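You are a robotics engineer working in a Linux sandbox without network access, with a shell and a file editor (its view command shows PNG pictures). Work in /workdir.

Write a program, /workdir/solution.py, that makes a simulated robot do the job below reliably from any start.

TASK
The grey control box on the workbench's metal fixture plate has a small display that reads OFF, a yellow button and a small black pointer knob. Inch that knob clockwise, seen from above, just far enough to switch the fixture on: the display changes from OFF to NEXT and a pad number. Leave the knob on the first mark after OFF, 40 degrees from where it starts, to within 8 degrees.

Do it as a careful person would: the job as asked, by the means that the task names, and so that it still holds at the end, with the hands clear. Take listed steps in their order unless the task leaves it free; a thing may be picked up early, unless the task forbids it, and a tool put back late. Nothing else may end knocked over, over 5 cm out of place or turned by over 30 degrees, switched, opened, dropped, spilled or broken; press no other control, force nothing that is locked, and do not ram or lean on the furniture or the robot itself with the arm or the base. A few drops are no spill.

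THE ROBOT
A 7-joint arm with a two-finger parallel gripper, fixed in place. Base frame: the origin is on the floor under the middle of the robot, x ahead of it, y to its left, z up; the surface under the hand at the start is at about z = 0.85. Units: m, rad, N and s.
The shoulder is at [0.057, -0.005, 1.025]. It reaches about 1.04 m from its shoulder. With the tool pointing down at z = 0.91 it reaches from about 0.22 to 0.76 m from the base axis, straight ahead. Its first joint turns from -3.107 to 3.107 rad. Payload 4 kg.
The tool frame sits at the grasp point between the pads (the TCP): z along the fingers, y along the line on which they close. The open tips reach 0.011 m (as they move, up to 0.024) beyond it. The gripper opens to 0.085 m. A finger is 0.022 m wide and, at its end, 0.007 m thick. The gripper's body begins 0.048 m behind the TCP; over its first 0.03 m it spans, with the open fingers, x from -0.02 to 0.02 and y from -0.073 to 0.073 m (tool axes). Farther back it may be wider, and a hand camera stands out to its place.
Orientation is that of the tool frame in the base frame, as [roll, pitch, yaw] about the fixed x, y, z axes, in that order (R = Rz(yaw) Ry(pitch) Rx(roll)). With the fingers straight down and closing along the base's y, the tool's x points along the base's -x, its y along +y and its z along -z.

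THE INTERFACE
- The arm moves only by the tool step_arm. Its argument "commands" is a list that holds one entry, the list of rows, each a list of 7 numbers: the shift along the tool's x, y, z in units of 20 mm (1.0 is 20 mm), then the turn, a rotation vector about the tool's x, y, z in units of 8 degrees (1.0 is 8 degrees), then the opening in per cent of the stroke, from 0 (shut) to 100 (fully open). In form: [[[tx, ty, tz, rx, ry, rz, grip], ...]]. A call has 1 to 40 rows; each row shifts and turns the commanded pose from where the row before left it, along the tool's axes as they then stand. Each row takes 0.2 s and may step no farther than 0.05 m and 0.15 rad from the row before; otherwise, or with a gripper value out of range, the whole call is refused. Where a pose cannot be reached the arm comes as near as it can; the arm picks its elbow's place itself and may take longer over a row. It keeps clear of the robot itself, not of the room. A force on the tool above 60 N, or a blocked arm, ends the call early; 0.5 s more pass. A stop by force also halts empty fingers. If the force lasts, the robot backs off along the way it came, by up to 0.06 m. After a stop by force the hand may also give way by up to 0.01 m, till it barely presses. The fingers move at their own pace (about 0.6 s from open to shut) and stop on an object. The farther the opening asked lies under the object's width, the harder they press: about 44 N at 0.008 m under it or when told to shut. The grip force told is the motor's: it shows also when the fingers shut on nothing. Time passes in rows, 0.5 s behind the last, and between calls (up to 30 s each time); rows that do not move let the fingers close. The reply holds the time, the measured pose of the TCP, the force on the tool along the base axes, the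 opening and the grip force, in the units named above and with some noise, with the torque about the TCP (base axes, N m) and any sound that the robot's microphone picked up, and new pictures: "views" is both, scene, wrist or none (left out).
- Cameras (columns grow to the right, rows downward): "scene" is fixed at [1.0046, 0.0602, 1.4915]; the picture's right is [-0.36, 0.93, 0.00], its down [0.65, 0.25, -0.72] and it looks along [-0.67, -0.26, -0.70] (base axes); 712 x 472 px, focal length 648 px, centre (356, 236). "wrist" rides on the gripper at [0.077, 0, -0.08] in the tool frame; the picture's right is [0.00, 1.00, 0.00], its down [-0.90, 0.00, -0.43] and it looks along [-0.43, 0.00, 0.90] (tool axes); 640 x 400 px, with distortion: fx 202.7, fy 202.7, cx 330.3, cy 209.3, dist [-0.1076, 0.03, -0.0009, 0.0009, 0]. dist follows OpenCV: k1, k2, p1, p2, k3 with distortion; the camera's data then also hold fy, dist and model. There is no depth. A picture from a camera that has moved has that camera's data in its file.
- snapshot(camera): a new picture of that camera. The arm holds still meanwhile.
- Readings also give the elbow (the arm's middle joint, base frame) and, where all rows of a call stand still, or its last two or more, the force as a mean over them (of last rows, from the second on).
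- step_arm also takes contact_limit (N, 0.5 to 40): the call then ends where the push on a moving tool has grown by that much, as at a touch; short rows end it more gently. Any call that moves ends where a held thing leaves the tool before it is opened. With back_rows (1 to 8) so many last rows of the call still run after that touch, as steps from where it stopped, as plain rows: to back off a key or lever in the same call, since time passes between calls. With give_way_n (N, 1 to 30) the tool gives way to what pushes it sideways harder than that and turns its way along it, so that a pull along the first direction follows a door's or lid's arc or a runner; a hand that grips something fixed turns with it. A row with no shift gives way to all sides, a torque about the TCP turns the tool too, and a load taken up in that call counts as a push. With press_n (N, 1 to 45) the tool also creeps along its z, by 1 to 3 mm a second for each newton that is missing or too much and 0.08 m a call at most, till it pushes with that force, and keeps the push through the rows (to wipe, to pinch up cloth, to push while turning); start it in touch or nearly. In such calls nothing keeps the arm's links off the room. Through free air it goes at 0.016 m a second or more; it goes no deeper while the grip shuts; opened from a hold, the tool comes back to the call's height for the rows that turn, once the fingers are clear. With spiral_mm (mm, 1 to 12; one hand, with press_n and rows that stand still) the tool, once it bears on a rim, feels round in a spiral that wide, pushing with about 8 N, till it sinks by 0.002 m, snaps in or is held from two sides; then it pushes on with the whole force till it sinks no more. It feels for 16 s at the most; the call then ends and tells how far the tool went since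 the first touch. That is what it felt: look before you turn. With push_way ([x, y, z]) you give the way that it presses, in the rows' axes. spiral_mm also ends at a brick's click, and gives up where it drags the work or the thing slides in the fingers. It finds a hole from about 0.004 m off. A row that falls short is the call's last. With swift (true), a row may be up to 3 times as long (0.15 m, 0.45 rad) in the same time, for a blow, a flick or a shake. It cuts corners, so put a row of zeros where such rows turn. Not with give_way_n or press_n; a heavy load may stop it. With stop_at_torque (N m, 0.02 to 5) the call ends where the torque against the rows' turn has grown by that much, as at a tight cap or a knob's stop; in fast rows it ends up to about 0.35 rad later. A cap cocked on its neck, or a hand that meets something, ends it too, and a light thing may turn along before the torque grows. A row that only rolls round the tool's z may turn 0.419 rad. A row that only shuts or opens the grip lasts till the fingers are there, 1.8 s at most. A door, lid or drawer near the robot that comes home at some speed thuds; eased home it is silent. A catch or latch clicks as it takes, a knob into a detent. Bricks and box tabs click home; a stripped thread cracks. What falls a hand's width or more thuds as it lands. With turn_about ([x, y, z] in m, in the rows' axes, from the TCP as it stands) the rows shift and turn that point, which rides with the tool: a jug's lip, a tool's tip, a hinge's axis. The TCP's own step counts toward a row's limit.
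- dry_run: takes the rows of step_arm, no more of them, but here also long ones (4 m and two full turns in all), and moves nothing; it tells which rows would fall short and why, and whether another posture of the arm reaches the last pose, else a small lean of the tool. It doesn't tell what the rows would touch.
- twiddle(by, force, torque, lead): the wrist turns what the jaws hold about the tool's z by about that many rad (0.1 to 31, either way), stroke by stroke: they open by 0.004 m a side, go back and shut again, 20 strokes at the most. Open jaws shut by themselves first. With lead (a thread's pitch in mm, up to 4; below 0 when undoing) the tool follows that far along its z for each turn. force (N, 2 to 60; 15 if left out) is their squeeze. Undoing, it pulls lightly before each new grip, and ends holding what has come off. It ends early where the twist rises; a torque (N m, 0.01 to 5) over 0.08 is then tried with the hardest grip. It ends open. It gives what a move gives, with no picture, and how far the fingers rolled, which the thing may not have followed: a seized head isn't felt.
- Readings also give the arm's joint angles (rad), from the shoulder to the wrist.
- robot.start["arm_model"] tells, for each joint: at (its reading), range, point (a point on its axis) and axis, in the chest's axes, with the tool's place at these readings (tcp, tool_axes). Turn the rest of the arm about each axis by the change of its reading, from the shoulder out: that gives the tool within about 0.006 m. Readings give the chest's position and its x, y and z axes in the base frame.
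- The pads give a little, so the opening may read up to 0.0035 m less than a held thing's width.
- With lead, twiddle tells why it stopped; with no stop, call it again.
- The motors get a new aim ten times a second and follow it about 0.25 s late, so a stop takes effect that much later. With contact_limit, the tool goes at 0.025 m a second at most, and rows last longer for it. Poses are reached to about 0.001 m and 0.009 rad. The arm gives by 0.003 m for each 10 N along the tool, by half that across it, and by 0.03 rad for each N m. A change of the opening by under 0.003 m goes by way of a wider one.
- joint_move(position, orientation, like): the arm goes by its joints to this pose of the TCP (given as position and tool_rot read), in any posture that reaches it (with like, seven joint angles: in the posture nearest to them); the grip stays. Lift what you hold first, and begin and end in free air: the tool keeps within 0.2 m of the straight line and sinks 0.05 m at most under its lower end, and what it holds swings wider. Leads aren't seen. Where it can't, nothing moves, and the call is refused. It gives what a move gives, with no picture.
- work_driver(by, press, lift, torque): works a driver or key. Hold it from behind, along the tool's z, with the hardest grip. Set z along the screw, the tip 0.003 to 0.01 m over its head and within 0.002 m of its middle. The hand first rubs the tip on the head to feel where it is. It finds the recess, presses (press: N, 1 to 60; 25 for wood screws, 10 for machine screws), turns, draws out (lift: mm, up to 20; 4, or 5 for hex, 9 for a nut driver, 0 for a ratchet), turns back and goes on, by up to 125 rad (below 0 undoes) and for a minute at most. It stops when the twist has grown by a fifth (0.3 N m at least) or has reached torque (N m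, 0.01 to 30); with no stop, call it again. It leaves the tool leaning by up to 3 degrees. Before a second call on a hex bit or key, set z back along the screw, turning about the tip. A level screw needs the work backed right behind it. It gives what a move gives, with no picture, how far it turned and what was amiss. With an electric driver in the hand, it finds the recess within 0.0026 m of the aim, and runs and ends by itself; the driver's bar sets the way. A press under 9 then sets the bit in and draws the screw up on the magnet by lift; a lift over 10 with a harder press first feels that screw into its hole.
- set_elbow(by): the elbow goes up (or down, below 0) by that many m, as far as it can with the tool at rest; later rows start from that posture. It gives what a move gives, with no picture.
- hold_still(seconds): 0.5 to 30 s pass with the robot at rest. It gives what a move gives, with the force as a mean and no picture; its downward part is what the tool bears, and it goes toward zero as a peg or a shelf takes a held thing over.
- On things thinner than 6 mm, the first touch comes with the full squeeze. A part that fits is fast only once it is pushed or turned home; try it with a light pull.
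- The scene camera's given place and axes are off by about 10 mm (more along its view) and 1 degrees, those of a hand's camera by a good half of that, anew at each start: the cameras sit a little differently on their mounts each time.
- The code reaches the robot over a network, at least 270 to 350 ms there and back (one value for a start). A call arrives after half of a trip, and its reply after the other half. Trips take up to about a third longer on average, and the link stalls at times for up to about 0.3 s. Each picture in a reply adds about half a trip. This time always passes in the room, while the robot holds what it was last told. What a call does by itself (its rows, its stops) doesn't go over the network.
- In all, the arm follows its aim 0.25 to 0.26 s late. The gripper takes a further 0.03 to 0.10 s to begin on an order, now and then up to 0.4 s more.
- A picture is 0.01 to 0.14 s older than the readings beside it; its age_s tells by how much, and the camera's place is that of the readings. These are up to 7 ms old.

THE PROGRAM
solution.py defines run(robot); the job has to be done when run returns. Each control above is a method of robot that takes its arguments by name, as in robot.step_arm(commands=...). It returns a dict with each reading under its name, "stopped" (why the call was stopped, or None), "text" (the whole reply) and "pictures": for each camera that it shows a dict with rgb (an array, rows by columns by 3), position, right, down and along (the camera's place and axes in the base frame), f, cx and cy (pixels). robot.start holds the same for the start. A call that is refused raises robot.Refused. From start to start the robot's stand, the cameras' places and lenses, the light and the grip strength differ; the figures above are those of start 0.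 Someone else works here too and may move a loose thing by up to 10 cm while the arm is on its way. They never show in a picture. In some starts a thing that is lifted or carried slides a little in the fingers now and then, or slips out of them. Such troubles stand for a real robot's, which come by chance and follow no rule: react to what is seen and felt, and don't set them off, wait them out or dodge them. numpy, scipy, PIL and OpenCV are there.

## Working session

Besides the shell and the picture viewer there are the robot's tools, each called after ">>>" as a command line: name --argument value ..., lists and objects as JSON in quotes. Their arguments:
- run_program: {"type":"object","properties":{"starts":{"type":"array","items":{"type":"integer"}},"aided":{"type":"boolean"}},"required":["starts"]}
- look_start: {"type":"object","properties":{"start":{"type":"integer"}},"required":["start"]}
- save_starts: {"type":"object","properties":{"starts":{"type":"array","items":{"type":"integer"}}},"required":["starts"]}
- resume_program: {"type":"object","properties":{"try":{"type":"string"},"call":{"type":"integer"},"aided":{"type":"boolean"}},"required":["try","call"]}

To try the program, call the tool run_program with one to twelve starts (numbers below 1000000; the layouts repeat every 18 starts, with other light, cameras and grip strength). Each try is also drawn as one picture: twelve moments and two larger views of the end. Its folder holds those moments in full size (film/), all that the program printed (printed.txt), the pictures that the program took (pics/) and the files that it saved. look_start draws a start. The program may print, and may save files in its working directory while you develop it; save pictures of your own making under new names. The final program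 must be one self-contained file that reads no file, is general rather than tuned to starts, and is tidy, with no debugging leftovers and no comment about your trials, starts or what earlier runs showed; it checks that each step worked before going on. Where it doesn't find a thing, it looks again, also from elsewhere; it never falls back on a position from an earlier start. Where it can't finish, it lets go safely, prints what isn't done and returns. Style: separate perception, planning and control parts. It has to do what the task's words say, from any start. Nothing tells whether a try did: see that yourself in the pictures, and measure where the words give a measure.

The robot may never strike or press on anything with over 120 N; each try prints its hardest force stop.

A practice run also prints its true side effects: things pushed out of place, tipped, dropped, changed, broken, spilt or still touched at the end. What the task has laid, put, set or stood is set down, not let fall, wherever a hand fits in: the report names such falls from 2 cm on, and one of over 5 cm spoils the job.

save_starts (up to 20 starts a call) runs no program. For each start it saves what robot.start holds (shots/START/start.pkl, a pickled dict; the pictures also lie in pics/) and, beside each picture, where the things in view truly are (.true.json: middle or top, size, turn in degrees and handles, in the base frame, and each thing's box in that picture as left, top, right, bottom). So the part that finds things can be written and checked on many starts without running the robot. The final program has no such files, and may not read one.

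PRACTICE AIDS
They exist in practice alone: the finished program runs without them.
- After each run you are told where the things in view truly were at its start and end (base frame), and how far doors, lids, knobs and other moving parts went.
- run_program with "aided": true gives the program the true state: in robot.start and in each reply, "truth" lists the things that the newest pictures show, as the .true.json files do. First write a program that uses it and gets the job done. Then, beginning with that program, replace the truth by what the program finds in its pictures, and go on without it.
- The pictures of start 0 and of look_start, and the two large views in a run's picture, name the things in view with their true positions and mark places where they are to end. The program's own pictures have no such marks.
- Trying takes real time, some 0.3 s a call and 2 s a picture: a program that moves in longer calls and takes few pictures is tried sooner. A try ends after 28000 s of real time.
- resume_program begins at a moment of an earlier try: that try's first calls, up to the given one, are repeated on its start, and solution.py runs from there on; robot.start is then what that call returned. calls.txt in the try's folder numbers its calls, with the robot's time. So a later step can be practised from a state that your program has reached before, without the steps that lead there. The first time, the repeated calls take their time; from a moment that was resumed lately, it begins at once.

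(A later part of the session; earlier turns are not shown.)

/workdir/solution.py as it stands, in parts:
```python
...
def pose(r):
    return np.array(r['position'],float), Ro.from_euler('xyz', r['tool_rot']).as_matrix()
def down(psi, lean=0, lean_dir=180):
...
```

View /workdir/pics/w.png

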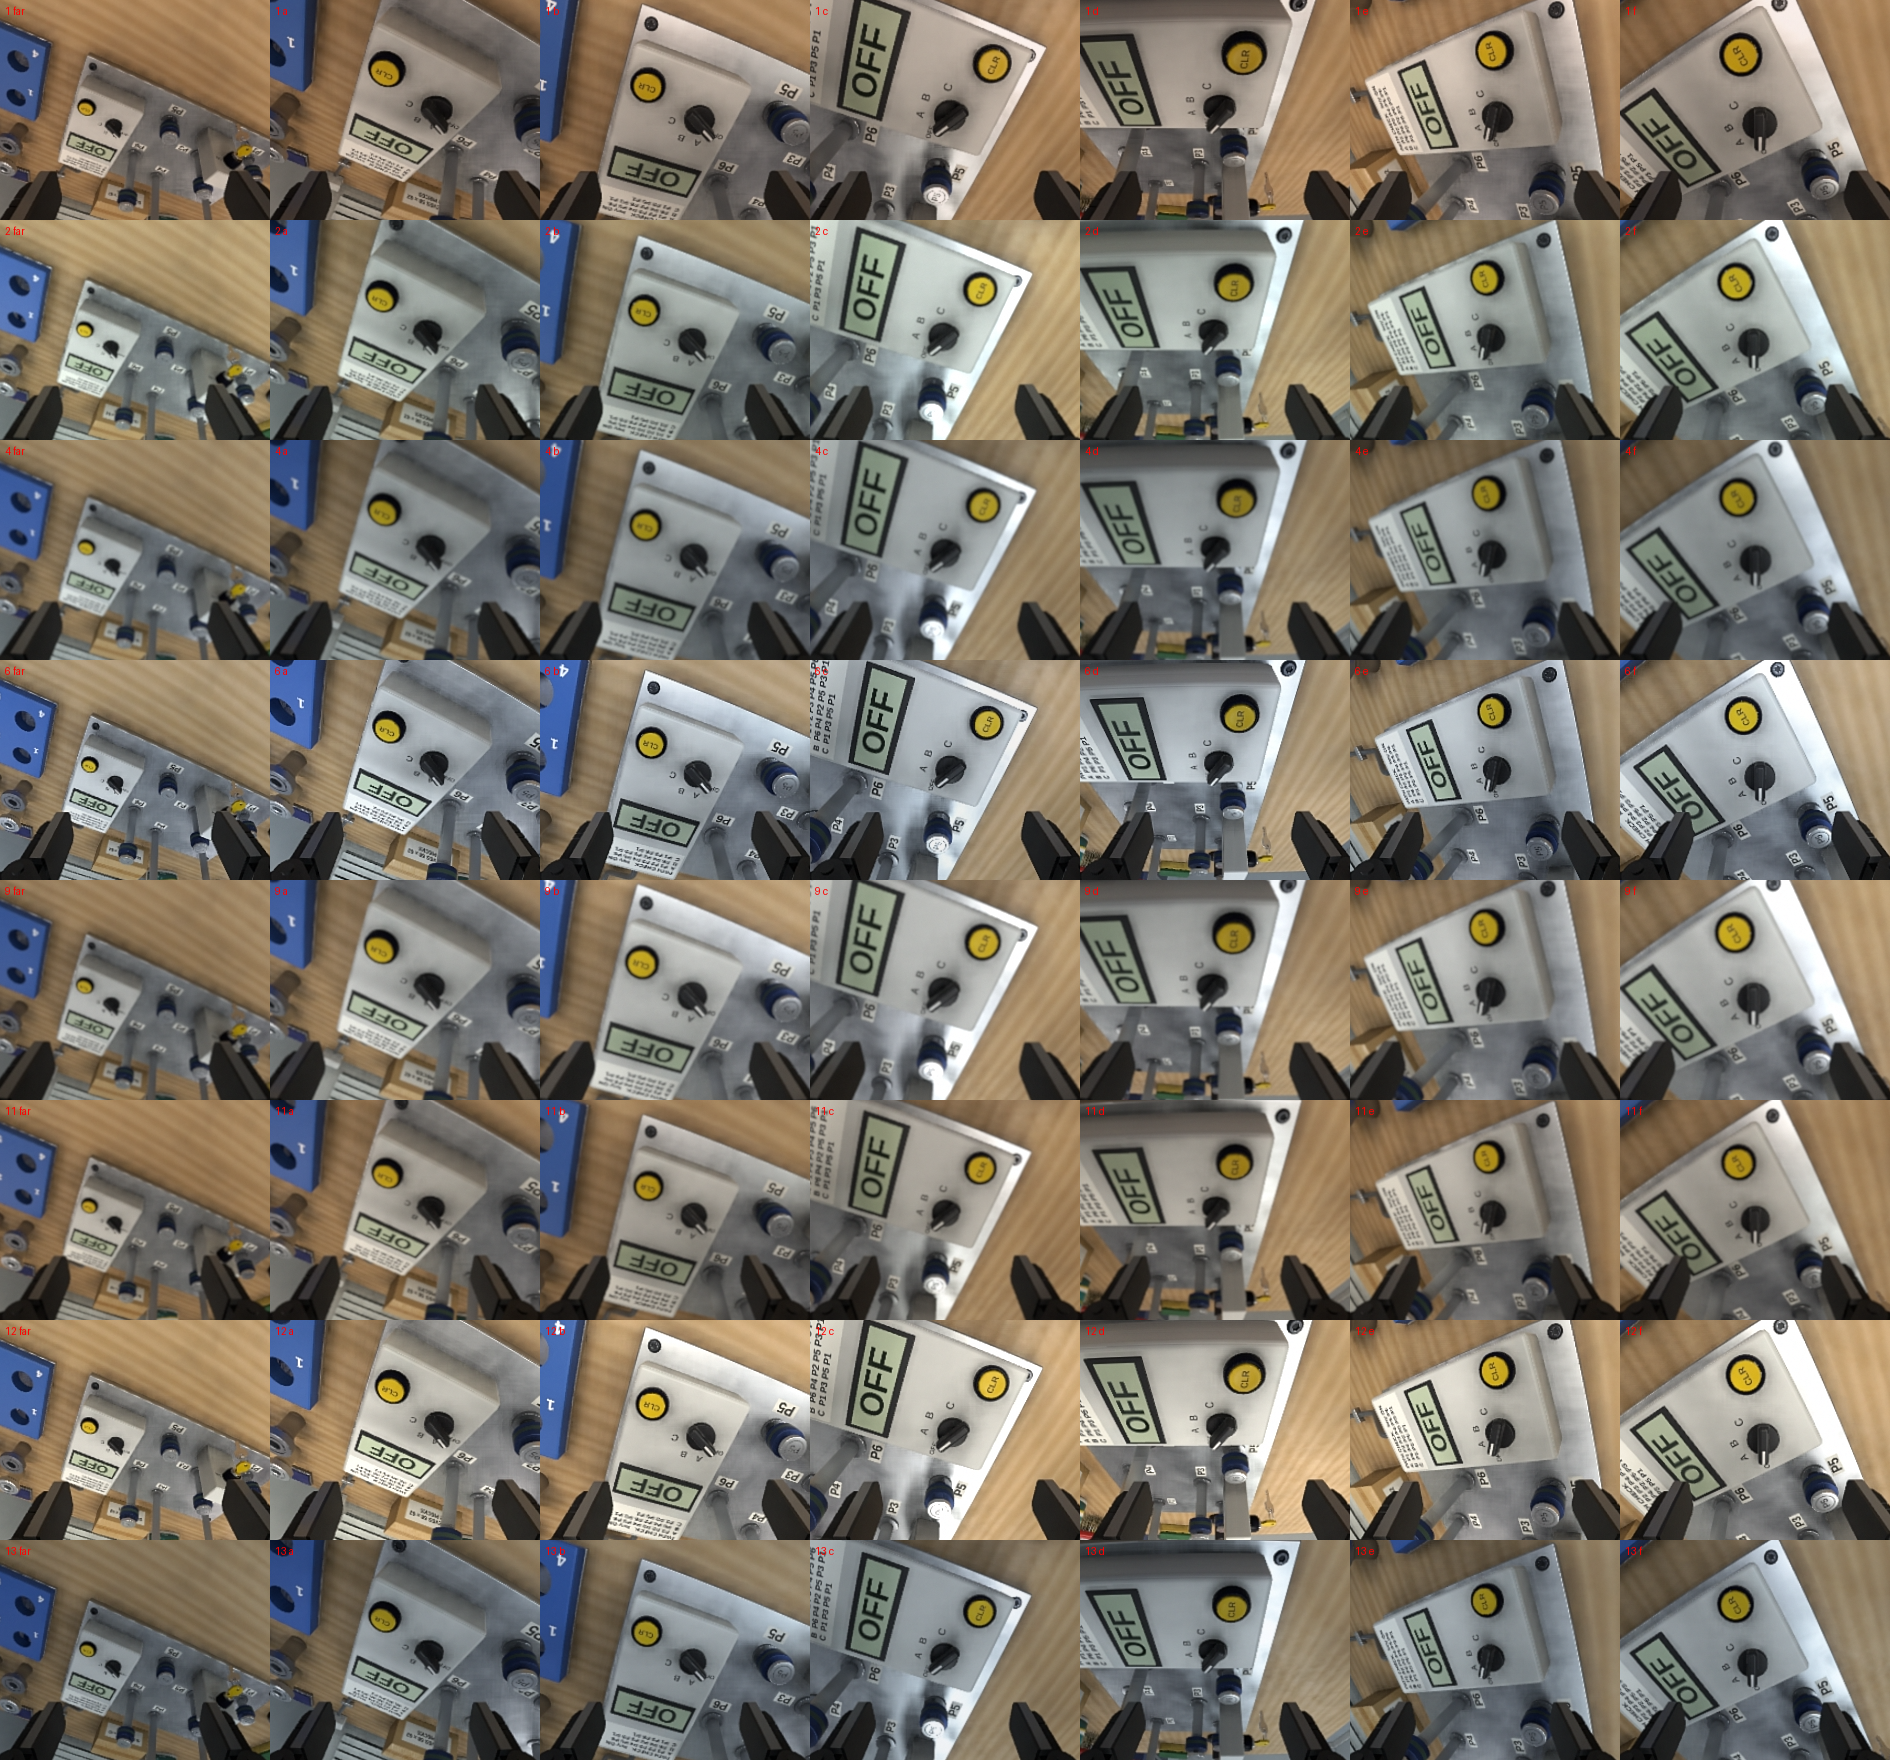

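```bash
cd /workdir; mkdir -p dev; cat > dev/perc.py <<'E'
from dataclasses import dataclass, replace
import cv2
import numpy as np
from scipy import ndimage
from scipy.optimize import least_squares
from scipy.spatial.transform import Rotation

UP = np.array([0.0, 0.0, 1.0])

def heading(angle):
    return np.array([np.cos(angle), np.sin(angle), 0.0])

@dataclass(frozen=True)
class Camera:
    rgb: np.ndarray
    origin: np.ndarray
    axes: np.ndarray
    matrix: np.ndarray
    dist: np.ndarray

    @classmethod
    def of(cls, picture):
        axes = np.column_stack([picture[k] for k in ("right", "down", "along")])
        matrix = np.array([[picture["f"], 0, picture["cx"]],
                           [0, picture.get("fy", picture["f"]), picture["cy"]], [0, 0, 1]], float)
        return cls(np.asarray(picture["rgb"]), np.array(picture["position"], float),
                   Rotation.from_matrix(axes).as_matrix(), matrix,
                   np.array(picture.get("dist", np.zeros(5)), float))

    def remounted(self, mount):
        return replace(self, origin=self.origin + self.axes @ mount[:3],
                       axes=self.axes @ cv2.Rodrigues(mount[3:])[0])

    def ideal(self, points):
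        local = (points - self.origin) @ self.axes
        return local[..., :2] / np.maximum(local[..., 2:], 1e-3)

    def pixels(self, points):
        x, y = np.moveaxis(self.ideal(points), -1, 0)
        k1, k2, p1, p2, k3 = self.dist
        r2 = x * x + y * y
        gain = 1 + r2 * (k1 + r2 * (k2 + r2 * k3))
        u = x * gain + 2 * p1 * x * y + p2 * (r2 + 2 * x * x)
        v = y * gain + p1 * (r2 + 2 * y * y) + 2 * p2 * x * y
        return np.stack([u, v], -1) * np.diag(self.matrix)[:2] + self.matrix[:2, 2]

    def undistort(self, pixel):
        return cv2.undistortPoints(np.array([[pixel]], float), self.matrix, self.dist)[0, 0]

    def on_level(self, ideal, z):
        ray = self.axes @ np.append(ideal, 1.0)
        if ray[2] > -0.2:
            return None
        return self.origin + ray * (z - self.origin[2]) / ray[2]

    def plan_view(self, centre, half_x, half_y, angle=0.0):
        along = np.arange(-half_x, half_x, CELL)
        across = np.arange(half_y, -half_y, -CELL)
        points = centre + along[None, :, None] * heading(angle) + across[:, None, None] * heading(angle + np.pi / 2)
        where = self.pixels(points).astype(np.float32)
        return cv2.remap(self.rgb, where, None, cv2.INTER_CUBIC).astype(np.float32), points

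CELL = 0.0005

def yellowness(rgb):
    rgb = rgb.astype(np.float32)
    return (rgb[..., :2].min(-1) - rgb[..., 2]) / (rgb.max(-1) + 20)

def disc(diameter):
    n = int(diameter / CELL) | 1
    return cv2.getStructuringElement(cv2.MORPH_ELLIPSE, (n, n))

class Blob:
    def __init__(self, contour, points):
        self.contour = contour
        self.outline = points[contour[:, 0, 1], contour[:, 0, 0]]
        self.area = cv2.contourArea(contour) * CELL ** 2
        m = cv2.moments(contour)
        self.centre = points[int(m["m01"] / m["m00"]), int(m["m10"] / m["m00"])]
        sides = cv2.minAreaRect(contour)[1]
        self.short, self.long = np.sort(sides) * CELL
        self.mask = cv2.drawContours(np.zeros(points.shape[:2], np.uint8), [contour], -1, 1, -1)

def blobs(mask, points, least):
    contours, _ = cv2.findContours(mask.astype(np.uint8), cv2.RETR_LIST, cv2.CHAIN_APPROX_NONE)
    return [Blob(c, points) for c in contours if -cv2.contourArea(c, True) * CELL ** 2 > least]

@dataclass
class Sighting:
    camera: Camera
    cap: Blob
    knob: Blob
    display: Blob
    score: float

def examine(camera, spot, dbg=None):
    rgb, points = camera.plan_view(spot, 0.14, 0.14)
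    apart = lambda a, b: np.linalg.norm(a - b)
    caps = [b for b in blobs(yellowness(rgb) > 0.42, points, 1.2e-4)
            if apart(b.centre, spot) < 0.008 and b.long < 0.034 and b.short > 0.6 * b.long]
    if not caps:
        return None
    grey = cv2.GaussianBlur(rgb.mean(-1), (0, 0), 1.0)
    ground = cv2.morphologyEx(grey, cv2.MORPH_CLOSE, np.ones((int(0.04 / CELL) | 1,) * 2, np.uint8))
    dark = (grey < 0.58 * ground).astype(np.uint8)
    solid = cv2.morphologyEx(dark, cv2.MORPH_CLOSE, disc(0.001))
    solid = cv2.morphologyEx(solid, cv2.MORPH_OPEN, disc(0.002))
    if dbg is not None: dbg.update(rgb=rgb, dark=dark, solid=solid)
    best = None
    for b in blobs(solid, points, 3e-4):
        if not (0.035 < apart(b.centre, spot) < 0.075 and b.long < 0.06 and b.short > 0.018 and b.area > 0.55 * b.long * b.short):
            continue
        inside = b.mask > 0
        rim = (cv2.dilate(b.mask, disc(0.014)) > 0) & (cv2.dilate(b.mask, disc(0.006)) == 0)
        face = np.median(rgb[rim], axis=0)
        black = np.median(rgb[inside], axis=0)
        score = 1 - black.mean() / face.mean() - np.ptp(face) / face.max() - np.ptp(black / face)
        if dbg is not None: dbg.setdefault('c',[]).append((np.round(b.centre,3), round(score,2)))
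        if score > 0.3 and (best is None or score > best[0]):
            best = score, b, face
    if best is None:
        return None
    score, knob, face = best
    tint = rgb / face
    green = (tint[..., 1] - (tint[..., 0] + tint[..., 2]) / 2) / (tint[..., 1] + 0.1) > 0.06
    display = None
    for b in blobs(dark, points, 1.5e-3):
        if b.long < 0.12 and b.area > 0.9 * b.long * b.short and green[b.mask > 0].mean() > 0.2:
            display = b
    return Sighting(camera, caps[0], knob, display, score + (display is not None))

def find_panel(camera, z):
    labels, count = ndimage.label(yellowness(camera.rgb) > 0.42)
    found = []
    for index, box in enumerate(ndimage.find_objects(labels), 1):
        rows, cols = np.nonzero(labels[box] == index)
        if len(rows) < 20:
            continue
        spot = camera.on_level(camera.undistort((box[1].start + cols.mean(), box[0].start + rows.mean())), z)
        if spot is not None:
            found.append(examine(camera, spot))
    return max(filter(None, found), key=lambda s: s.score, default=None)
E
cat > dev/t1.py <<'E'
import sys; sys.path.insert(0,'dev')
from perc import *
import pickle,json,time
def show(s,K):
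    if s is None: return 'NONE'
    return f"knob err {np.round((s.knob.centre-K)[:2]*1000)} sc {s.score:.2f} cap {s.cap.short*1e3:.0f}x{s.cap.long*1e3:.0f} knob {s.knob.short*1e3:.0f}x{s.knob.long*1e3:.0f} " + (f"disp {s.display.short*1e3:.0f}x{s.display.long*1e3:.0f}" if s.display else '')
for s in range(18):
    d=pickle.load(open(f'shots/{s}/start.pkl','rb'))
    K=np.array(json.load(open(f'shots/{s}/pics/000_scene.true.json'))['things'][0]['centre'])
    t=time.time()
    print(s,[show(find_panel(Camera.of(d['pictures'][c]),0.915),K) for c in ('scene','wrist')],round(time.time()-t,2))
for s in [1,2,4,6,9,11,12,13]:
    K,log=pickle.load(open(f'runs/004_start{s}/log.pkl','rb'))
    for n,r in log[1:]:
        print(s,n,show(find_panel(Camera.of(r['pictures']['wrist']),0.915),K))
E
python3 dev/t1.py
```

```text
0 ['knob err [6. 1.] sc 0.66 cap 22x22 knob 28x39 ', 'NONE'] 0.96
1 ['knob err [ 1. -9.] sc 0.76 cap 24x25 knob 31x34 ', 'knob err [14.  6.] sc 1.68 cap 26x27 knob 30x46 disp 46x97'] 0.76
2 ['knob err [30.  6.] sc 0.69 cap 24x25 knob 28x37 ', 'NONE'] 0.72
3 ['knob err [-7.  1.] sc 0.67 cap 22x22 knob 30x34 ', 'NONE'] 0.59
4 ['NONE', 'knob err [7. 2.] sc 0.70 cap 21x25 knob 26x48 '] 0.91
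5 ['knob err [-22.   1.] sc 1.74 cap 24x25 knob 27x47 disp 43x91', 'knob err [-3. -0.] sc 1.75 cap 24x26 knob 34x35 disp 41x92'] 1.05
6 ['knob err [7. 3.] sc 0.71 cap 24x24 knob 28x43 ', 'NONE'] 0.63
7 ['knob err [-22.  -6.] sc 1.67 cap 24x24 knob 28x47 disp 43x95', 'NONE'] 0.86
8 ['knob err [11.  8.] sc 0.61 cap 23x24 knob 27x44 ', 'knob err [-9. -4.] sc 0.76 cap 22x24 knob 27x42 '] 1.07
9 ['knob err [24.  7.] sc 0.71 cap 23x24 knob 30x33 ', 'NONE'] 0.59
10 ['knob err [ 6. -5.] sc 0.74 cap 24x24 knob 28x40 ', 'knob err [4. 3.] sc 0.70 cap 22x24 knob 32x38 '] 0.62
11 ['knob err [-5.  2.] sc 0.67 cap 25x25 knob 28x42 ', 'knob err [-8. 15.] sc 0.71 cap 16x17 knob 31x42 '] 0.61
12 ['knob err [ 10. -15.] sc 1.77 cap 23x25 knob 28x37 disp 41x92', 'knob err [ 6. 11.] sc 0.76 cap 24x26 knob 28x56 '] 0.81
13 ['knob err [21. -6.] sc 0.80 cap 17x24 knob 31x33 ', 'NONE'] 0.57
14 ['knob err [ 3. 11.] sc 0.70 cap 24x24 knob 30x33 ', 'knob err [-18.  -7.] sc 1.79 cap 24x25 knob 27x41 disp 42x90'] 0.88
15 ['knob err [ 7. 11.] sc 1.80 cap 21x24 knob 35x40 disp 42x93', 'knob err [0. 3.] sc 0.70 cap 21x26 knob 26x49 '] 0.67
16 ['knob err [-17. -10.] sc 0.73 cap 23x25 knob 29x42 ', 'NONE'] 0.72
17 ['knob err [-22.  -3.] sc 0.74 cap 23x23 knob 30x36 ', 'NONE'] 0.61
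1 far knob err [4. 3.] sc 1.67 cap 26x27 knob 31x42 disp 44x97
1 a knob err [1. 8.] sc 1.63 cap 26x27 knob 31x48 disp 46x99
1 b knob err [1. 7.] sc 1.59 cap 26x27 knob 31x42 disp 45x100
1 c knob err [-4.  1.] sc 1.63 cap 26x26 knob 31x40 disp 44x100
1 d knob err [-2.  6.] sc 1.67 cap 26x26 knob 30x54 disp 46x100
1 e knob err [-3.  5.] sc 1.61 cap 26x26 knob 30x45 disp 45x99
1 f knob err [-1.  6.] sc 0.59 cap 26x26 knob 31x43 
2 far knob err [ 9. -0.] sc 0.75 cap 25x26 knob 29x39 
2 a knob err [7. 3.] sc 1.74 cap 25x26 knob 29x44 disp 43x93
2 b knob err [4. 0.] sc 1.67 cap 25x26 knob 28x35 disp 42x92
2 c knob err [1. 5.] sc 1.66 cap 24x25 knob 28x36 disp 41x92
2 d knob err [ 3. 10.] sc 0.74 cap 24x24 knob 28x51 
2 e knob err [4. 5.] sc 1.69 cap 24x25 knob 28x39 disp 42x92
2 f knob err [4. 4.] sc 0.66 cap 23x25 knob 28x39 
4 far knob err [2. 1.] sc 0.72 cap 23x26 knob 31x34 
4 a knob err [3. 2.] sc 0.72 cap 24x25 knob 29x42 
4 b knob err [1. 1.] sc 1.67 cap 25x25 knob 28x35 disp 40x92
4 c knob err [1. 1.] sc 1.69 cap 24x24 knob 28x36 disp 41x93
4 d knob err [1. 4.] sc 0.74 cap 24x24 knob 28x49 
4 e knob err [1. 2.] sc 1.69 cap 24x25 knob 28x38 disp 41x92
4 f knob err [1. 1.] sc 0.65 cap 24x25 knob 29x36 
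6 far knob err [-5.  3.] sc 1.73 cap 25x25 knob 28x38 disp 42x90
6 a knob err [-4.  3.] sc 1.71 cap 23x24 knob 27x41 disp 41x87
6 b knob err [-4.  3.] sc 1.65 cap 23x24 knob 27x36 disp 40x89
6 c knob err [-1. -3.] sc 1.67 cap 23x23 knob 28x35 disp 40x90
6 d knob err [-2. -1.] sc 1.70 cap 22x22 knob 27x46 disp 39x88
6 e knob err [-4. -1.] sc 1.67 cap 23x23 knob 27x37 disp 40x88
6 f knob err [-5. -0.] sc 0.63 cap 23x23 knob 27x37 
9 far knob err [ 1. -2.] sc 0.75 cap 24x26 knob 29x39 
9 a knob err [1. 0.] sc 0.74 cap 25x25 knob 30x44 
9 b knob err [-0. -1.] sc 1.69 cap 26x26 knob 29x37 disp 42x95
9 c knob err [ 3. -1.] sc 1.71 cap 25x26 knob 30x36 disp 42x95
9 d knob err [3. 1.] sc 0.76 cap 24x24 knob 28x51 
9 e knob err [ 2. -0.] sc 1.71 cap 26x26 knob 29x40 disp 42x96
9 f knob err [ 2. -1.] sc 0.66 cap 25x26 knob 30x39 
11 far knob err [-3.  2.] sc 0.69 cap 22x24 knob 30x33 
11 a knob err [2. 0.] sc 1.68 cap 23x23 knob 27x40 disp 38x84
11 b knob err [-1. -1.] sc 1.62 cap 23x24 knob 27x32 disp 38x85
11 c knob err [0. 0.] sc 1.65 cap 22x23 knob 27x33 disp 38x86
11 d knob err [1. 3.] sc 0.70 cap 22x22 knob 25x46 
11 e knob err [0. 1.] sc 1.64 cap 23x23 knob 26x34 disp 38x86
11 f knob err [-0. -0.] sc 0.60 cap 22x23 knob 26x34 
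12 far knob err [-3.  5.] sc 1.74 cap 26x26 knob 30x40 disp 44x94
12 a knob err [-4.  7.] sc 1.72 cap 24x26 knob 29x43 disp 43x93
12 b knob err [-4.  7.] sc 1.66 cap 24x25 knob 29x39 disp 43x94
12 c knob err [-6. -3.] sc 1.70 cap 25x25 knob 29x38 disp 42x94
12 d knob err [-6.  1.] sc 1.74 cap 24x24 knob 28x51 disp 42x94
12 e knob err [-7.  1.] sc 1.68 cap 24x24 knob 28x41 disp 42x92
12 f knob err [-6.  3.] sc 0.62 cap 24x24 knob 29x39 
13 far knob err [5. 2.] sc 1.70 cap 24x25 knob 29x40 disp 42x91
13 a knob err [8. 1.] sc 1.71 cap 23x24 knob 29x44 disp 41x90
13 b knob err [ 4. -1.] sc 1.64 cap 23x24 knob 28x34 disp 40x89
13 c knob err [1. 4.] sc 1.67 cap 22x24 knob 28x34 disp 39x89
13 d knob err [3. 7.] sc 1.70 cap 22x24 knob 26x50 disp 40x90
13 e knob err [4. 4.] sc 1.65 cap 23x24 knob 27x38 disp 40x89
13 f knob err [4. 2.] sc 0.63 cap 22x23 knob 27x37 
```

```bash
cd /workdir; cat > dev/t2.py <<'E'
import sys; sys.path.insert(0,'dev')
from perc import *
import pickle,json,time
from PIL import Image
items=[]
d=pickle.load(open(f'shots/4/start.pkl','rb')); items.append((d['pictures']['scene']))
for s,n in [(4,'far'),(4,'a'),(9,'a'),(9,'far'),(11,'b')]:
    K,log=pickle.load(open(f'runs/004_start{s}/log.pkl','rb'))
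    items.append(dict(log)[n]['pictures']['wrist'])
import perc
W=Image.new('RGB',(560*3,560*2))
orig=perc.examine
for i,p in enumerate(items):
    L=[]
    def ex(c,s):
        dbg={}; r=orig(c,s,dbg)
        if dbg: L.append((r,dbg))
        return r
    perc.examine=ex
    perc.find_panel(Camera.of(p),0.915)
    L.sort(key=lambda x:x[0] is None)
    r,dbg=L[0]
    im=dbg['rgb'].clip(0,255).astype(np.uint8)
    cs,_=cv2.findContours(dbg['dark'],cv2.RETR_LIST,cv2.CHAIN_APPROX_NONE); cv2.drawContours(im,cs,-1,(255,0,0),1)
    cs,_=cv2.findContours(dbg['solid'],cv2.RETR_LIST,cv2.CHAIN_APPROX_NONE); cv2.drawContours(im,cs,-1,(0,255,0),1)
    print(dbg.get('c'))
    W.paste(Image.fromarray(im),(560*(i%3),560*(i//3)))
W.save('pics/w.png')
E
python3 dev/t2.py
```

```text
None
[(array([ 0.657, -0.134,  0.915]), np.float32(0.72))]
[(array([ 0.658, -0.133,  0.915]), np.float32(0.72))]
[(array([ 0.706, -0.085,  0.915]), np.float32(0.74))]
[(array([ 0.706, -0.087,  0.915]), np.float32(0.75))]
[(array([ 0.654, -0.086,  0.915]), np.float32(0.62))]
```

View /workdir/pics/w.png

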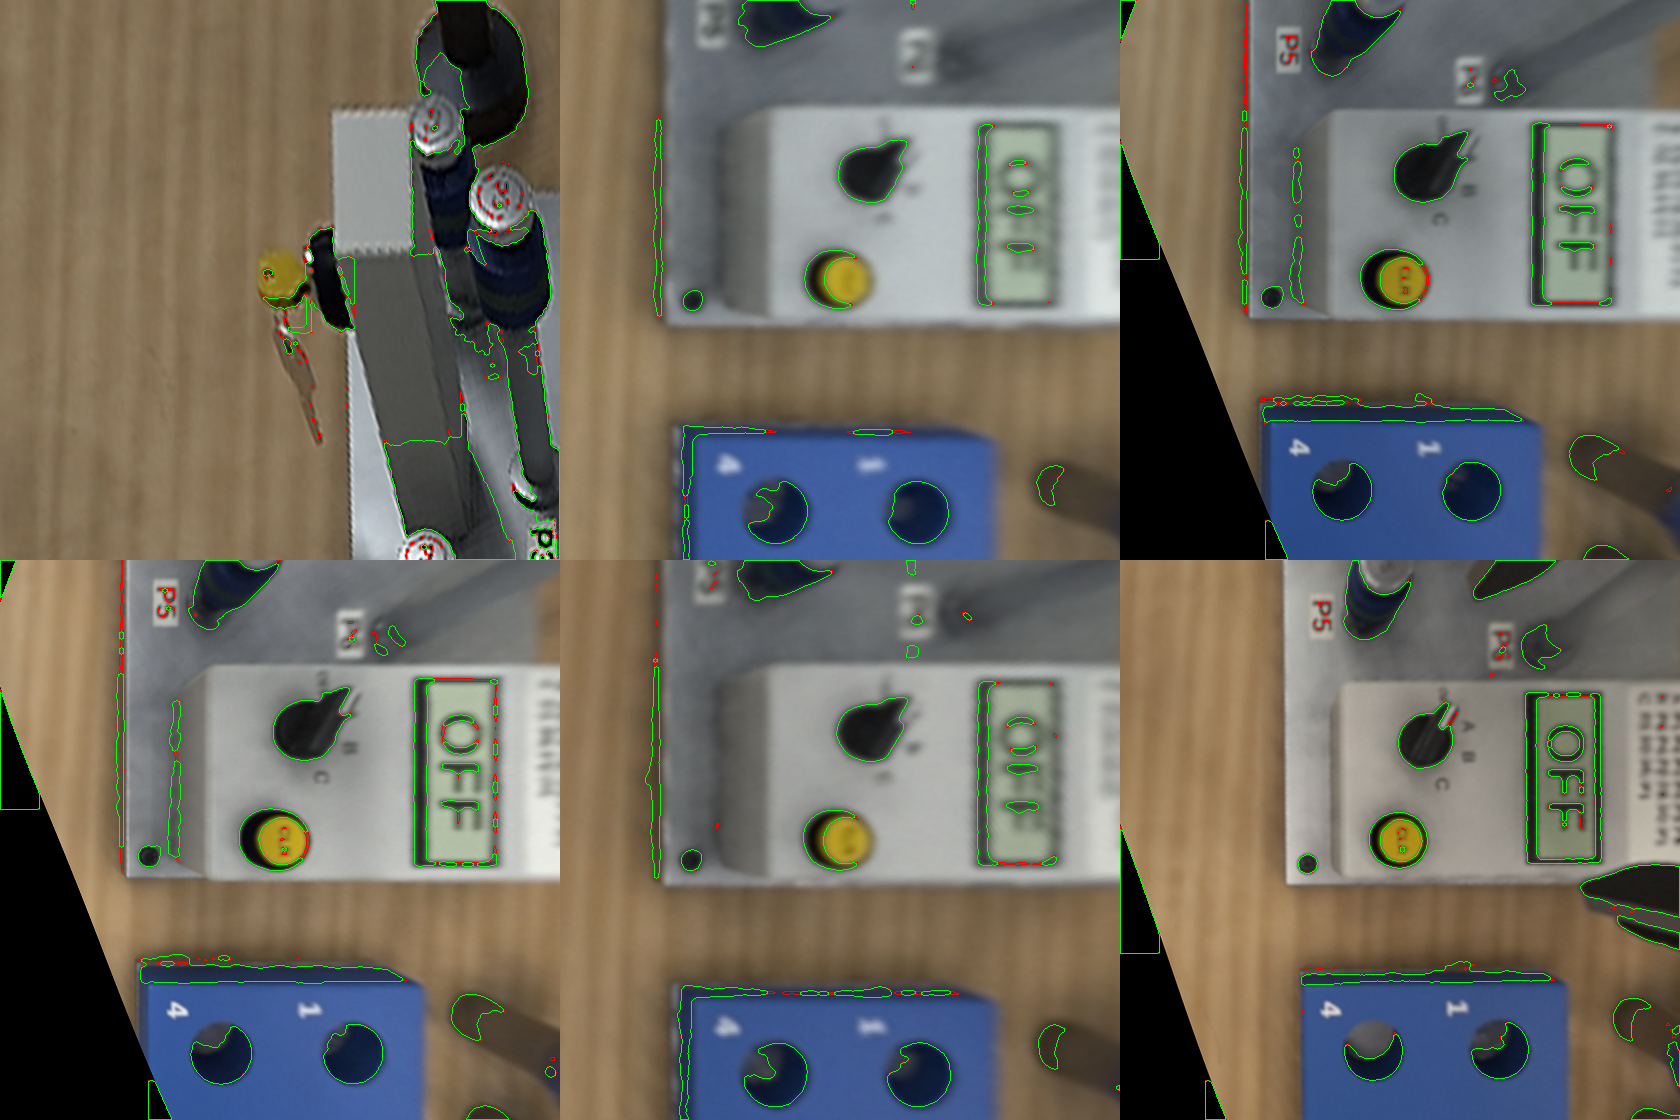

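```bash
cd /workdir; cat > dev/perc.py <<'E'
from dataclasses import dataclass, replace
import cv2
import numpy as np
from scipy import ndimage
from scipy.optimize import least_squares
from scipy.spatial.transform import Rotation
from scipy.special import ndtr

UP = np.array([0.0, 0.0, 1.0])
CELL = 0.0005

def heading(angle):
    return np.array([np.cos(angle), np.sin(angle), 0.0])

def apart(a, b):
    return float(np.linalg.norm(a - b))

@dataclass(frozen=True)
class Camera:
    rgb: np.ndarray
    origin: np.ndarray
    axes: np.ndarray
    matrix: np.ndarray
    dist: np.ndarray

    @classmethod
    def of(cls, picture):
        axes = np.column_stack([picture[k] for k in ("right", "down", "along")])
        matrix = np.array([[picture["f"], 0, picture["cx"]],
                           [0, picture.get("fy", picture["f"]), picture["cy"]], [0, 0, 1]], float)
        return cls(np.asarray(picture["rgb"]), np.array(picture["position"], float),
                   Rotation.from_matrix(axes).as_matrix(), matrix,
                   np.array(picture.get("dist", np.zeros(5)), float))

    def remounted(self, mount):
        return replace(self, origin=self.origin + self.axes @ mount[:3],
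                       axes=self.axes @ cv2.Rodrigues(mount[3:])[0])

    def pixels(self, points):
        local = (points - self.origin) @ self.axes
        x, y = np.moveaxis(local[..., :2] / np.maximum(local[..., 2:], 1e-3), -1, 0)
        k1, k2, p1, p2, k3 = self.dist
        r2 = x * x + y * y
        gain = 1 + r2 * (k1 + r2 * (k2 + r2 * k3))
        u = x * gain + 2 * p1 * x * y + p2 * (r2 + 2 * x * x)
        v = y * gain + p1 * (r2 + 2 * y * y) + 2 * p2 * x * y
        return np.stack([u, v], -1) * np.diag(self.matrix)[:2] + self.matrix[:2, 2]

    def on_level(self, pixel, z):
        ideal = cv2.undistortPoints(np.array([[pixel]], float), self.matrix, self.dist)[0, 0]
        ray = self.axes @ np.append(ideal, 1.0)
        if ray[2] > -0.2:
            return None
        return self.origin + ray * (z - self.origin[2]) / ray[2]

    def plan_view(self, centre, half_x, half_y, angle=0.0):
        along = np.arange(-half_x, half_x, CELL)
        across = np.arange(half_y, -half_y, -CELL)
        points = centre + along[None, :, None] * heading(angle) + across[:, None, None] * heading(angle + np.pi / 2)
        where = self.pixels(points).astype(np.float32)
        return cv2.remap(self.rgb, where, None, cv2.INTER_CUBIC).astype(np.float32), points


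def yellowness(rgb):
    rgb = rgb.astype(np.float32)
    return (rgb[..., :2].min(-1) - rgb[..., 2]) / (rgb.max(-1) + 20)

def disc(diameter):
    n = int(diameter / CELL) | 1
    return cv2.getStructuringElement(cv2.MORPH_ELLIPSE, (n, n))

class Blob:
    def __init__(self, contour, points):
        hull = cv2.convexHull(contour)
        self.mask = cv2.drawContours(np.zeros(points.shape[:2], np.uint8), [hull], -1, 1, -1)
        self.centre = points[self.mask > 0].mean(0)
        corners = cv2.boxPoints(cv2.minAreaRect(hull))
        short, long = sorted(np.diff(corners[:3], axis=0) * CELL, key=np.linalg.norm)
        self.short, self.long = np.linalg.norm(short), np.linalg.norm(long)
        self.angle = np.arctan2(-long[1], long[0])
        self.fill = cv2.contourArea(hull) * CELL ** 2 / (self.short * self.long)

def blobs(mask, points, least):
    contours, _ = cv2.findContours(mask.astype(np.uint8), cv2.RETR_LIST, cv2.CHAIN_APPROX_NONE)
    return [Blob(c, points) for c in contours if -cv2.contourArea(c, True) * CELL ** 2 > least]

@dataclass
class Sighting:
    camera: Camera
    cap: Blob
    knob: Blob
    glass: Blob
    score: float

def examine(camera, spot, dbg=None):
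    rgb, points = camera.plan_view(spot, 0.15, 0.15)
    rgb = cv2.GaussianBlur(rgb, (0, 0), 1.0)
    caps = [b for b in blobs(yellowness(rgb) > 0.42, points, 1.0e-4)
            if apart(b.centre, spot) < 0.008 and b.long < 0.034 and b.short > 0.6 * b.long]
    if dbg is not None: dbg.update(rgb=rgb)
    if not caps:
        return None
    grey = rgb.mean(-1)
    ground = cv2.morphologyEx(grey, cv2.MORPH_CLOSE, np.ones((int(0.04 / CELL) | 1,) * 2, np.uint8))
    dark = (grey < 0.55 * ground).astype(np.uint8)
    solid = cv2.morphologyEx(dark, cv2.MORPH_OPEN, disc(0.005))
    best = None
    for b in blobs(solid, points, 2.5e-4):
        if not (0.035 < apart(b.centre, spot) < 0.075 and b.long < 0.06 and b.short > 0.018):
            continue
        inside = b.mask > 0
        rim = (cv2.dilate(b.mask, disc(0.014)) > 0) & (cv2.dilate(b.mask, disc(0.006)) == 0)
        face = np.median(rgb[rim], axis=0)
        black = np.median(rgb[inside], axis=0)
        score = 1 - black.mean() / face.mean() - np.ptp(face) / face.max() - np.ptp(black / face)
        if dbg is not None: dbg.setdefault('c',[]).append((np.round(b.centre,3), round(score,2)))
        if score > 0.3 and (best is None or score > best[0]):
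            best = score, b, face
    if best is None:
        return None
    score, knob, face = best
    tint = rgb / face
    green = (tint[..., 1] - (tint[..., 0] + tint[..., 2]) / 2 > 0.05) & (tint[..., 1] > tint[..., 0]) & (tint[..., 2] > 0.65 * tint[..., 1])
    green = cv2.morphologyEx(green.astype(np.uint8), cv2.MORPH_OPEN, disc(0.001))
    green = cv2.morphologyEx(green, cv2.MORPH_CLOSE, disc(0.007))
    if dbg is not None: dbg.update(dark=green, solid=solid, g=tint[..., 1] - (tint[..., 0] + tint[..., 2]) / 2)
    glass = None
    for b in blobs(green, points, 1.2e-3):
        if 0.06 < b.long < 0.11 and 2 < b.long / b.short < 3.5 and b.fill > 0.9 and apart(b.centre, knob.centre) < 0.11:
            glass = b
    return Sighting(camera, caps[0], knob, glass, score + (glass is not None))

def find_panel(camera, z):
    labels, count = ndimage.label(yellowness(camera.rgb) > 0.42)
    found = []
    for index, box in enumerate(ndimage.find_objects(labels), 1):
        rows, cols = np.nonzero(labels[box] == index)
        if len(rows) < 20:
            continue
        spot = camera.on_level((box[1].start + cols.mean(), box[0].start + rows.mean()), z)
        if spot is not None:
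            found.append(examine(camera, spot))
    return max(filter(None, found), key=lambda s: s.score, default=None)

def calibrate(sightings, truth=None):
    seen = [(s.camera, i, s.camera.pixels(b.centre)) for s in sightings for i, b in enumerate((s.cap, s.glass)) if b]
    def misses(p):
        marks = p[6:].reshape(2, 3)
        return np.concatenate([c.remounted(p[:6]).pixels(marks[i]) - px for c, i, px in seen])
    def residuals(p):
        r = np.concatenate([misses(p) / 0.25, p[:3] / 0.008, p[3:6] / 0.01])
        if truth is not None: r = np.r_[r, (p[6:9]-truth)/1e-4]
        return r
    s = next(s for s in sightings if s.glass)
    fit = least_squares(residuals, np.concatenate([np.zeros(6), s.cap.centre, s.glass.centre]), x_scale=0.01, loss="soft_l1", f_scale=2)
    sd = np.sqrt(np.diag(np.linalg.inv(fit.jac.T @ fit.jac)))
    return fit.x[:6], fit.x[6:9], fit.x[9:], np.sqrt(np.mean(misses(fit.x) ** 2)), sd
E
sed -i 's/s.display/s.glass/g' dev/t1.py
python3 dev/t1.py | cut -c1-200
cat > dev/t3.py <<'E'
import sys; sys.path.insert(0,'dev')
from perc import *
import pickle
np.set_printoptions(suppress=True,linewidth=200,precision=1)
D={}
for s in [1,2,4,6,9,11,12,13]:
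    K,log=pickle.load(open(f'runs/004_start{s}/log.pkl','rb'))
    D[s]=K,{n:find_panel(Camera.of(r['pictures']['wrist']),0.915) for n,r in log[1:]}
for names in (['far','a','b','c','d','e','f'],['far','a','b','c','e'],['far','a','b','c'],['far','b','c','e']):
  print(names)
  for s,(K,S) in D.items():
    m,cap,gl,rms,sd=calibrate([S[n] for n in names])
    print(s,'mount',m[:3]*1e3,np.degrees(m[3:]),'cap',(cap-K-[-0.015,-0.053,-0.009])*1e3,'glass',(gl-K)*1e3,f'{rms:.2f}',sd[6:9]*1e3)
E
python3 dev/t3.py
```

```text
0 ['knob err [6. 0.] sc 0.63 cap 21x22 knob 27x37 ', 'NONE'] 1.35
1 ['knob err [ 1. -9.] sc 0.75 cap 24x25 knob 30x34 ', 'knob err [14.  7.] sc 1.68 cap 26x26 knob 30x44 disp 34x92'] 1.13
2 ['knob err [30.  6.] sc 1.68 cap 24x25 knob 29x31 disp 32x88', 'NONE'] 0.93
3 ['knob err [-7.  0.] sc 0.65 cap 21x22 knob 30x33 ', 'NONE'] 0.77
4 ['knob err [-16.   3.] sc 1.82 cap 21x21 knob 28x42 disp 30x86', 'knob err [8. 2.] sc 1.70 cap 21x25 knob 26x46 disp 34x88'] 1.3
5 ['knob err [-21.   1.] sc 1.73 cap 24x24 knob 27x45 disp 33x85', 'knob err [-3. -0.] sc 1.74 cap 25x25 knob 33x34 disp 35x88'] 1.34
6 ['knob err [7. 3.] sc 1.70 cap 24x25 knob 28x42 disp 31x87', 'NONE'] 0.73
7 ['knob err [-22.  -7.] sc 1.65 cap 23x24 knob 26x47 disp 30x86', 'NONE'] 1.13
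8 ['knob err [11.  7.] sc 0.60 cap 23x23 knob 27x41 ', 'knob err [-8. -4.] sc 1.76 cap 22x24 knob 27x40 disp 32x86'] 1.33
9 ['knob err [24.  7.] sc 0.68 cap 22x23 knob 29x32 ', 'NONE'] 0.76
10 ['knob err [ 6. -6.] sc 1.72 cap 23x25 knob 27x40 disp 31x86', 'knob err [5. 3.] sc 1.70 cap 22x24 knob 32x38 disp 33x86'] 0.79
11 ['knob err [-5.  2.] sc 1.67 cap 25x25 knob 26x42 disp 31x87', 'knob err [-8. 15.] sc 0.70 cap 16x17 knob 30x42 '] 0.85
12 ['knob err [ 10. -15.] sc 1.77 cap 23x25 knob 28x33 disp 31x86', 'knob err [ 6. 11.] sc 1.76 cap 24x26 knob 28x55 disp 30x86'] 1.06
13 ['knob err [22. -6.] sc 0.78 cap 17x23 knob 30x33 ', 'NONE'] 0.78
14 ['knob err [ 3. 10.] sc 0.67 cap 23x23 knob 29x32 ', 'knob err [-18.  -7.] sc 1.80 cap 23x25 knob 27x40 disp 30x83'] 1.22
15 ['knob err [ 8. 11.] sc 1.80 cap 21x23 knob 35x39 disp 33x88', 'knob err [1. 3.] sc 1.70 cap 21x26 knob 26x48 disp 35x86'] 0.91
16 ['knob err [-17. -11.] sc 0.71 cap 23x24 knob 29x41 ', 'NONE'] 0.96
17 ['knob err [-22.  -3.] sc 0.73 cap 22x24 knob 30x30 ', 'NONE'] 0.75
1 far knob err [4. 3.] sc 1.66 cap 26x27 knob 30x41 disp 33x91
1 a knob err [1. 8.] sc 1.63 cap 26x27 knob 30x46 disp 36x94
1 b knob err [1. 7.] sc 1.59 cap 26x26 knob 31x34 disp 33x93
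1 c knob err [-4.  1.] sc 1.62 cap 25x26 knob 32x35 disp 33x93
1 d knob err [-2.  7.] sc 1.67 cap 26x26 knob 30x53 disp 33x93
1 e knob err [-3.  5.] sc 1.60 cap 26x27 knob 30x39 disp 34x94
1 f knob err [-2.  4.] sc 1.58 cap 26x26 knob 30x32 disp 34x94
2 far knob err [10. -0.] sc 1.74 cap 25x27 knob 29x37 disp 35x90
2 a knob err [7. 2.] sc 1.73 cap 25x26 knob 29x42 disp 36x90
2 b knob err [ 4. -0.] sc 1.67 cap 25x25 knob 28x30 disp 32x87
2 c knob err [1. 6.] sc 1.65 cap 24x25 knob 29x33 disp 30x86
2 d knob err [ 4. 10.] sc 1.74 cap 24x25 knob 27x48 disp 32x88
2 e knob err [4. 5.] sc 1.67 cap 25x25 knob 28x35 disp 35x89
2 f knob err [3. 2.] sc 1.65 cap 24x25 knob 28x29 disp 32x86
4 far knob err [3. 1.] sc 1.71 cap 23x25 knob 31x33 disp 35x88
4 a knob err [3. 2.] sc 1.70 cap 25x25 knob 28x40 disp 35x88
4 b knob err [ 1. -0.] sc 1.66 cap 24x25 knob 28x29 disp 32x87
4 c knob err [1. 2.] sc 1.66 cap 24x25 knob 29x32 disp 31x87
4 d knob err [2. 4.] sc 1.73 cap 24x24 knob 27x45 disp 32x87
4 e knob err [2. 2.] sc 1.68 cap 25x25 knob 28x34 disp 34x89
4 f knob err [1. 0.] sc 1.63 cap 24x25 knob 28x29 disp 32x87
6 far knob err [-5.  3.] sc 1.72 cap 24x25 knob 28x37 disp 31x84
6 a knob err [-3.  3.] sc 1.69 cap 23x24 knob 27x40 disp 31x82
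6 b knob err [-5.  2.] sc 1.65 cap 23x23 knob 27x29 disp 29x83
6 c knob err [-1. -4.] sc 1.64 cap 22x23 knob 27x33 disp 29x82
6 d knob err [-2. -1.] sc 1.69 cap 22x22 knob 26x44 disp 28x81
6 e knob err [-4. -2.] sc 1.67 cap 22x23 knob 27x32 disp 30x82
6 f knob err [-5. -2.] sc 1.62 cap 23x23 knob 26x28 disp 29x82
9 far knob err [ 2. -2.] sc 1.75 cap 24x25 knob 29x37 disp 35x89
9 a knob err [1. 0.] sc 1.74 cap 25x25 knob 30x42 disp 35x91
9 b knob err [-1. -2.] sc 1.69 cap 26x26 knob 29x30 disp 33x90
9 c knob err [ 4. -0.] sc 1.69 cap 25x25 knob 29x33 disp 32x89
9 d knob err [4. 1.] sc 1.77 cap 24x25 knob 28x46 disp 31x88
9 e knob err [ 2. -0.] sc 1.70 cap 26x26 knob 29x36 disp 34x91
9 f knob err [ 2. -2.] sc 1.66 cap 25x26 knob 29x30 disp 32x90
11 far knob err [-3.  2.] sc 1.68 cap 22x24 knob 27x35 disp 32x83
11 a knob err [2. 0.] sc 1.67 cap 22x23 knob 27x37 disp 32x82
11 b knob err [-1. -2.] sc 1.62 cap 23x24 knob 26x28 disp 30x82
11 c knob err [1. 0.] sc 1.62 cap 22x23 knob 27x29 disp 29x80
11 d knob err [2. 2.] sc 1.71 cap 22x22 knob 26x40 disp 29x80
11 e knob err [1. 0.] sc 1.63 cap 22x24 knob 26x31 disp 31x82
11 f knob err [-0. -1.] sc 1.60 cap 22x23 knob 25x27 disp 29x80
12 far knob err [-2.  5.] sc 1.74 cap 26x26 knob 29x39 disp 32x87
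12 a knob err [-4.  7.] sc 1.71 cap 25x25 knob 28x41 disp 33x87
12 b knob err [-4.  6.] sc 1.66 cap 24x25 knob 29x30 disp 31x88
12 c knob err [-6. -3.] sc 1.68 cap 24x25 knob 30x32 disp 31x87
12 d knob err [-5.  1.] sc 1.74 cap 24x24 knob 28x47 disp 31x87
12 e knob err [-7.  1.] sc 1.66 cap 24x24 knob 28x34 disp 32x87
12 f knob err [-6.  2.] sc 1.61 cap 24x25 knob 29x30 disp 31x87
13 far knob err [6. 2.] sc 1.70 cap 24x25 knob 29x38 disp 33x85
13 a knob err [8. 1.] sc 1.69 cap 24x24 knob 28x42 disp 33x85
13 b knob err [ 4. -1.] sc 1.63 cap 23x24 knob 28x29 disp 30x83
13 c knob err [1. 4.] sc 1.67 cap 23x23 knob 28x31 disp 29x82
13 d knob err [3. 7.] sc 1.70 cap 22x24 knob 27x44 disp 29x83
13 e knob err [5. 4.] sc 1.64 cap 23x24 knob 27x36 disp 31x84
13 f knob err [3. 1.] sc 1.61 cap 22x23 knob 26x28 disp 29x83
['far', 'a', 'b', 'c', 'd', 'e', 'f']
1 mount [-4.1 -2.1 14.1] [-0.1  0.3 -0.3] cap [ 0.3 -0.1 -0.4] glass [ 76.  -19.9 -14.2] 0.12 [0.2 0.4 0.3]
2 mount [ 0.9 -3.4 -0.3] [ 0.1  0.5 -0. ] cap [-0.1  0.7 -1. ] glass [ 74.4 -19.5 -14. ] 0.22 [0.2 0.5 0.3]
4 mount [ 1.  -1.   0.5] [-0.2 -0.  -0.5] cap [ 0.1  0.3 -1.3] glass [ 76.  -19.4 -14.3] 0.16 [0.2 0.5 0.3]
6 mount [-4.2  4.1 -5.6] [-0.1  0.2 -0.1] cap [ 0.7  0.6 -0.2] glass [ 76.3 -19.2 -14.2] 0.13 [0.2 0.4 0.3]
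9 mount [2.5 0.6 5.7] [-0.2 -0.1 -0.7] cap [ 0.7 -0.6 -1. ] glass [ 77.4 -19.6 -14.7] 0.18 [0.2 0.5 0.3]
11 mount [  2.   -1.  -13.6] [-0.6 -0.4 -0.1] cap [ 0.1  0.1 -1.5] glass [ 76.  -19.7 -14.8] 0.16 [0.2 0.5 0.4]
12 mount [-6.5  0.4  5.3] [-0.1  0.1 -0. ] cap [-0.1 -0.3 -1.1] glass [ 75.1 -20.1 -14.8] 0.11 [0.2 0.4 0.3]
13 mount [ 3.6 -2.2 -8.8] [ 0.2 -0.4 -0.4] cap [ 0.2 -0.4 -0.7] glass [ 75.9 -19.8 -15. ] 0.14 [0.2 0.4 0.4]
['far', 'a', 'b', 'c', 'e']
1 mount [-4.7 -1.6 11.6] [-0.   0.4 -0.4] cap [ 0.2 -0.6 -0.1] glass [ 77.4 -19.7 -14.6] 0.08 [0.3 0.6 0.5]
2 mount [ 0.5 -2.9 -1. ] [ 0.3  0.6 -0.1] cap [-0.1  0.4 -1.2] glass [ 75.1 -19.3 -14.8] 0.17 [0.3 0.7 0.5]
4 mount [ 0.8 -0.6 -1.2] [-0.1  0.  -0.5] cap [ 0.  -0.  -1.3] glass [ 76.8 -19.3 -14.4] 0.15 [0.3 0.6 0.5]
6 mount [-4.4  3.9 -5.6] [-0.1  0.2 -0. ] cap [ 0.6  0.6 -0.1] glass [ 76.4 -19.2 -14.4] 0.06 [0.3 0.6 0.5]
9 mount [1.8 1.4 2.2] [-0.   0.1 -0.7] cap [ 0.6 -1.4 -1.2] glass [ 79.4 -19.5 -15.5] 0.11 [0.3 0.6 0.5]
11 mount [  1.9  -0.2 -14.2] [-0.4 -0.4 -0.5] cap [ 0.3 -0.1 -1.3] glass [ 76.4 -19.2 -15.1] 0.11 [0.3 0.7 0.5]
12 mount [-6.8  0.6  4. ] [-0.1  0.2 -0. ] cap [-0.3 -0.5 -0.7] glass [ 75.8 -20.  -14.9] 0.06 [0.3 0.5 0.5]
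13 mount [ 3.6 -2.5 -8.9] [ 0.1 -0.4 -0.3] cap [ 0.  -0.3 -0.4] glass [ 75.8 -19.9 -14.6] 0.11 [0.3 0.6 0.5]
['far', 'a', 'b', 'c']
1 mount [-4.8 -1.4 11. ] [ 0.   0.4 -0.5] cap [ 0.3 -0.8 -0.2] glass [ 77.8 -19.6 -15.1] 0.05 [0.3 0.8 0.7]
2 mount [-0.4 -3.4 -4.5] [0.3 0.8 0.1] cap [-0.4 -0.7 -2.4] glass [ 77.3 -19.9 -16.5] 0.10 [0.3 0.9 0.8]
4 mount [-0.2 -0.8 -5. ] [-0.   0.2 -0.4] cap [-0.2 -1.1 -2.4] glass [ 79.1 -19.7 -16.2] 0.10 [0.3 0.9 0.8]
6 mount [-4.5  3.9 -5.7] [-0.1  0.2 -0. ] cap [ 0.6  0.5 -0.2] glass [ 76.5 -19.3 -14.4] 0.07 [0.3 0.9 0.8]
9 mount [1.4 1.2 0.6] [-0.   0.1 -0.6] cap [ 0.5 -1.9 -1.9] glass [ 80.5 -19.8 -16.5] 0.08 [0.3 0.8 0.8]
11 mount [  1.3  -0.3 -16.7] [-0.3 -0.3 -0.4] cap [ 0.2 -0.7 -2. ] glass [ 77.8 -19.4 -16.2] 0.10 [0.3 0.9 0.8]
12 mount [-7.2  0.8  2.5] [-0.   0.3 -0. ] cap [-0.3 -0.9 -1. ] glass [ 76.8 -20.  -15.7] 0.04 [0.3 0.8 0.8]
13 mount [  3.1  -2.4 -11.5] [ 0.2 -0.3 -0.3] cap [-0.1 -0.9 -0.8] glass [ 77.2 -20.  -15.5] 0.06 [0.3 0.9 0.8]
['far', 'b', 'c', 'e']
1 mount [-4.9 -1.7 11. ] [-0.1  0.4 -0.2] cap [ 0.1 -0.7 -0.2] glass [ 77.6 -20.  -14.5] 0.07 [0.4 0.8 0.6]
2 mount [ 0.3 -2.6 -3.7] [ 0.3  0.6 -0.2] cap [-0.1 -0.3 -0.8] glass [ 76.2 -19.4 -14.4] 0.15 [0.4 0.9 0.6]
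4 mount [ 0.5 -0.5 -3.6] [-0.1  0.1 -0.5] cap [-0.1 -0.5 -1.1] glass [ 77.6 -19.6 -14.1] 0.13 [0.4 0.9 0.6]
6 mount [-4.3  4.  -4.8] [-0.1  0.2 -0.2] cap [ 0.7  0.8 -0.2] glass [ 76.1 -19.  -14.1] 0.05 [0.4 0.8 0.6]
9 mount [ 1.6  1.3 -0.3] [-0.1  0.1 -0.5] cap [ 0.3 -2.1 -1.1] glass [ 80.4 -20.1 -15.6] 0.09 [0.4 0.8 0.6]
11 mount [  1.9  -0.2 -15.4] [-0.4 -0.4 -0.4] cap [ 0.1 -0.4 -1.4] glass [ 76.8 -19.5 -15. ] 0.09 [0.4 0.9 0.7]
12 mount [-6.9  0.6  3.4] [-0.1  0.2  0.1] cap [-0.4 -0.6 -0.7] glass [ 76.  -20.2 -14.8] 0.05 [0.4 0.8 0.6]
13 mount [ 3.8 -2.7 -8.3] [ 0.1 -0.4 -0.1] cap [-0.1 -0.2 -0.7] glass [ 75.5 -20.2 -14.7] 0.11 [0.4 0.9 0.7]
```

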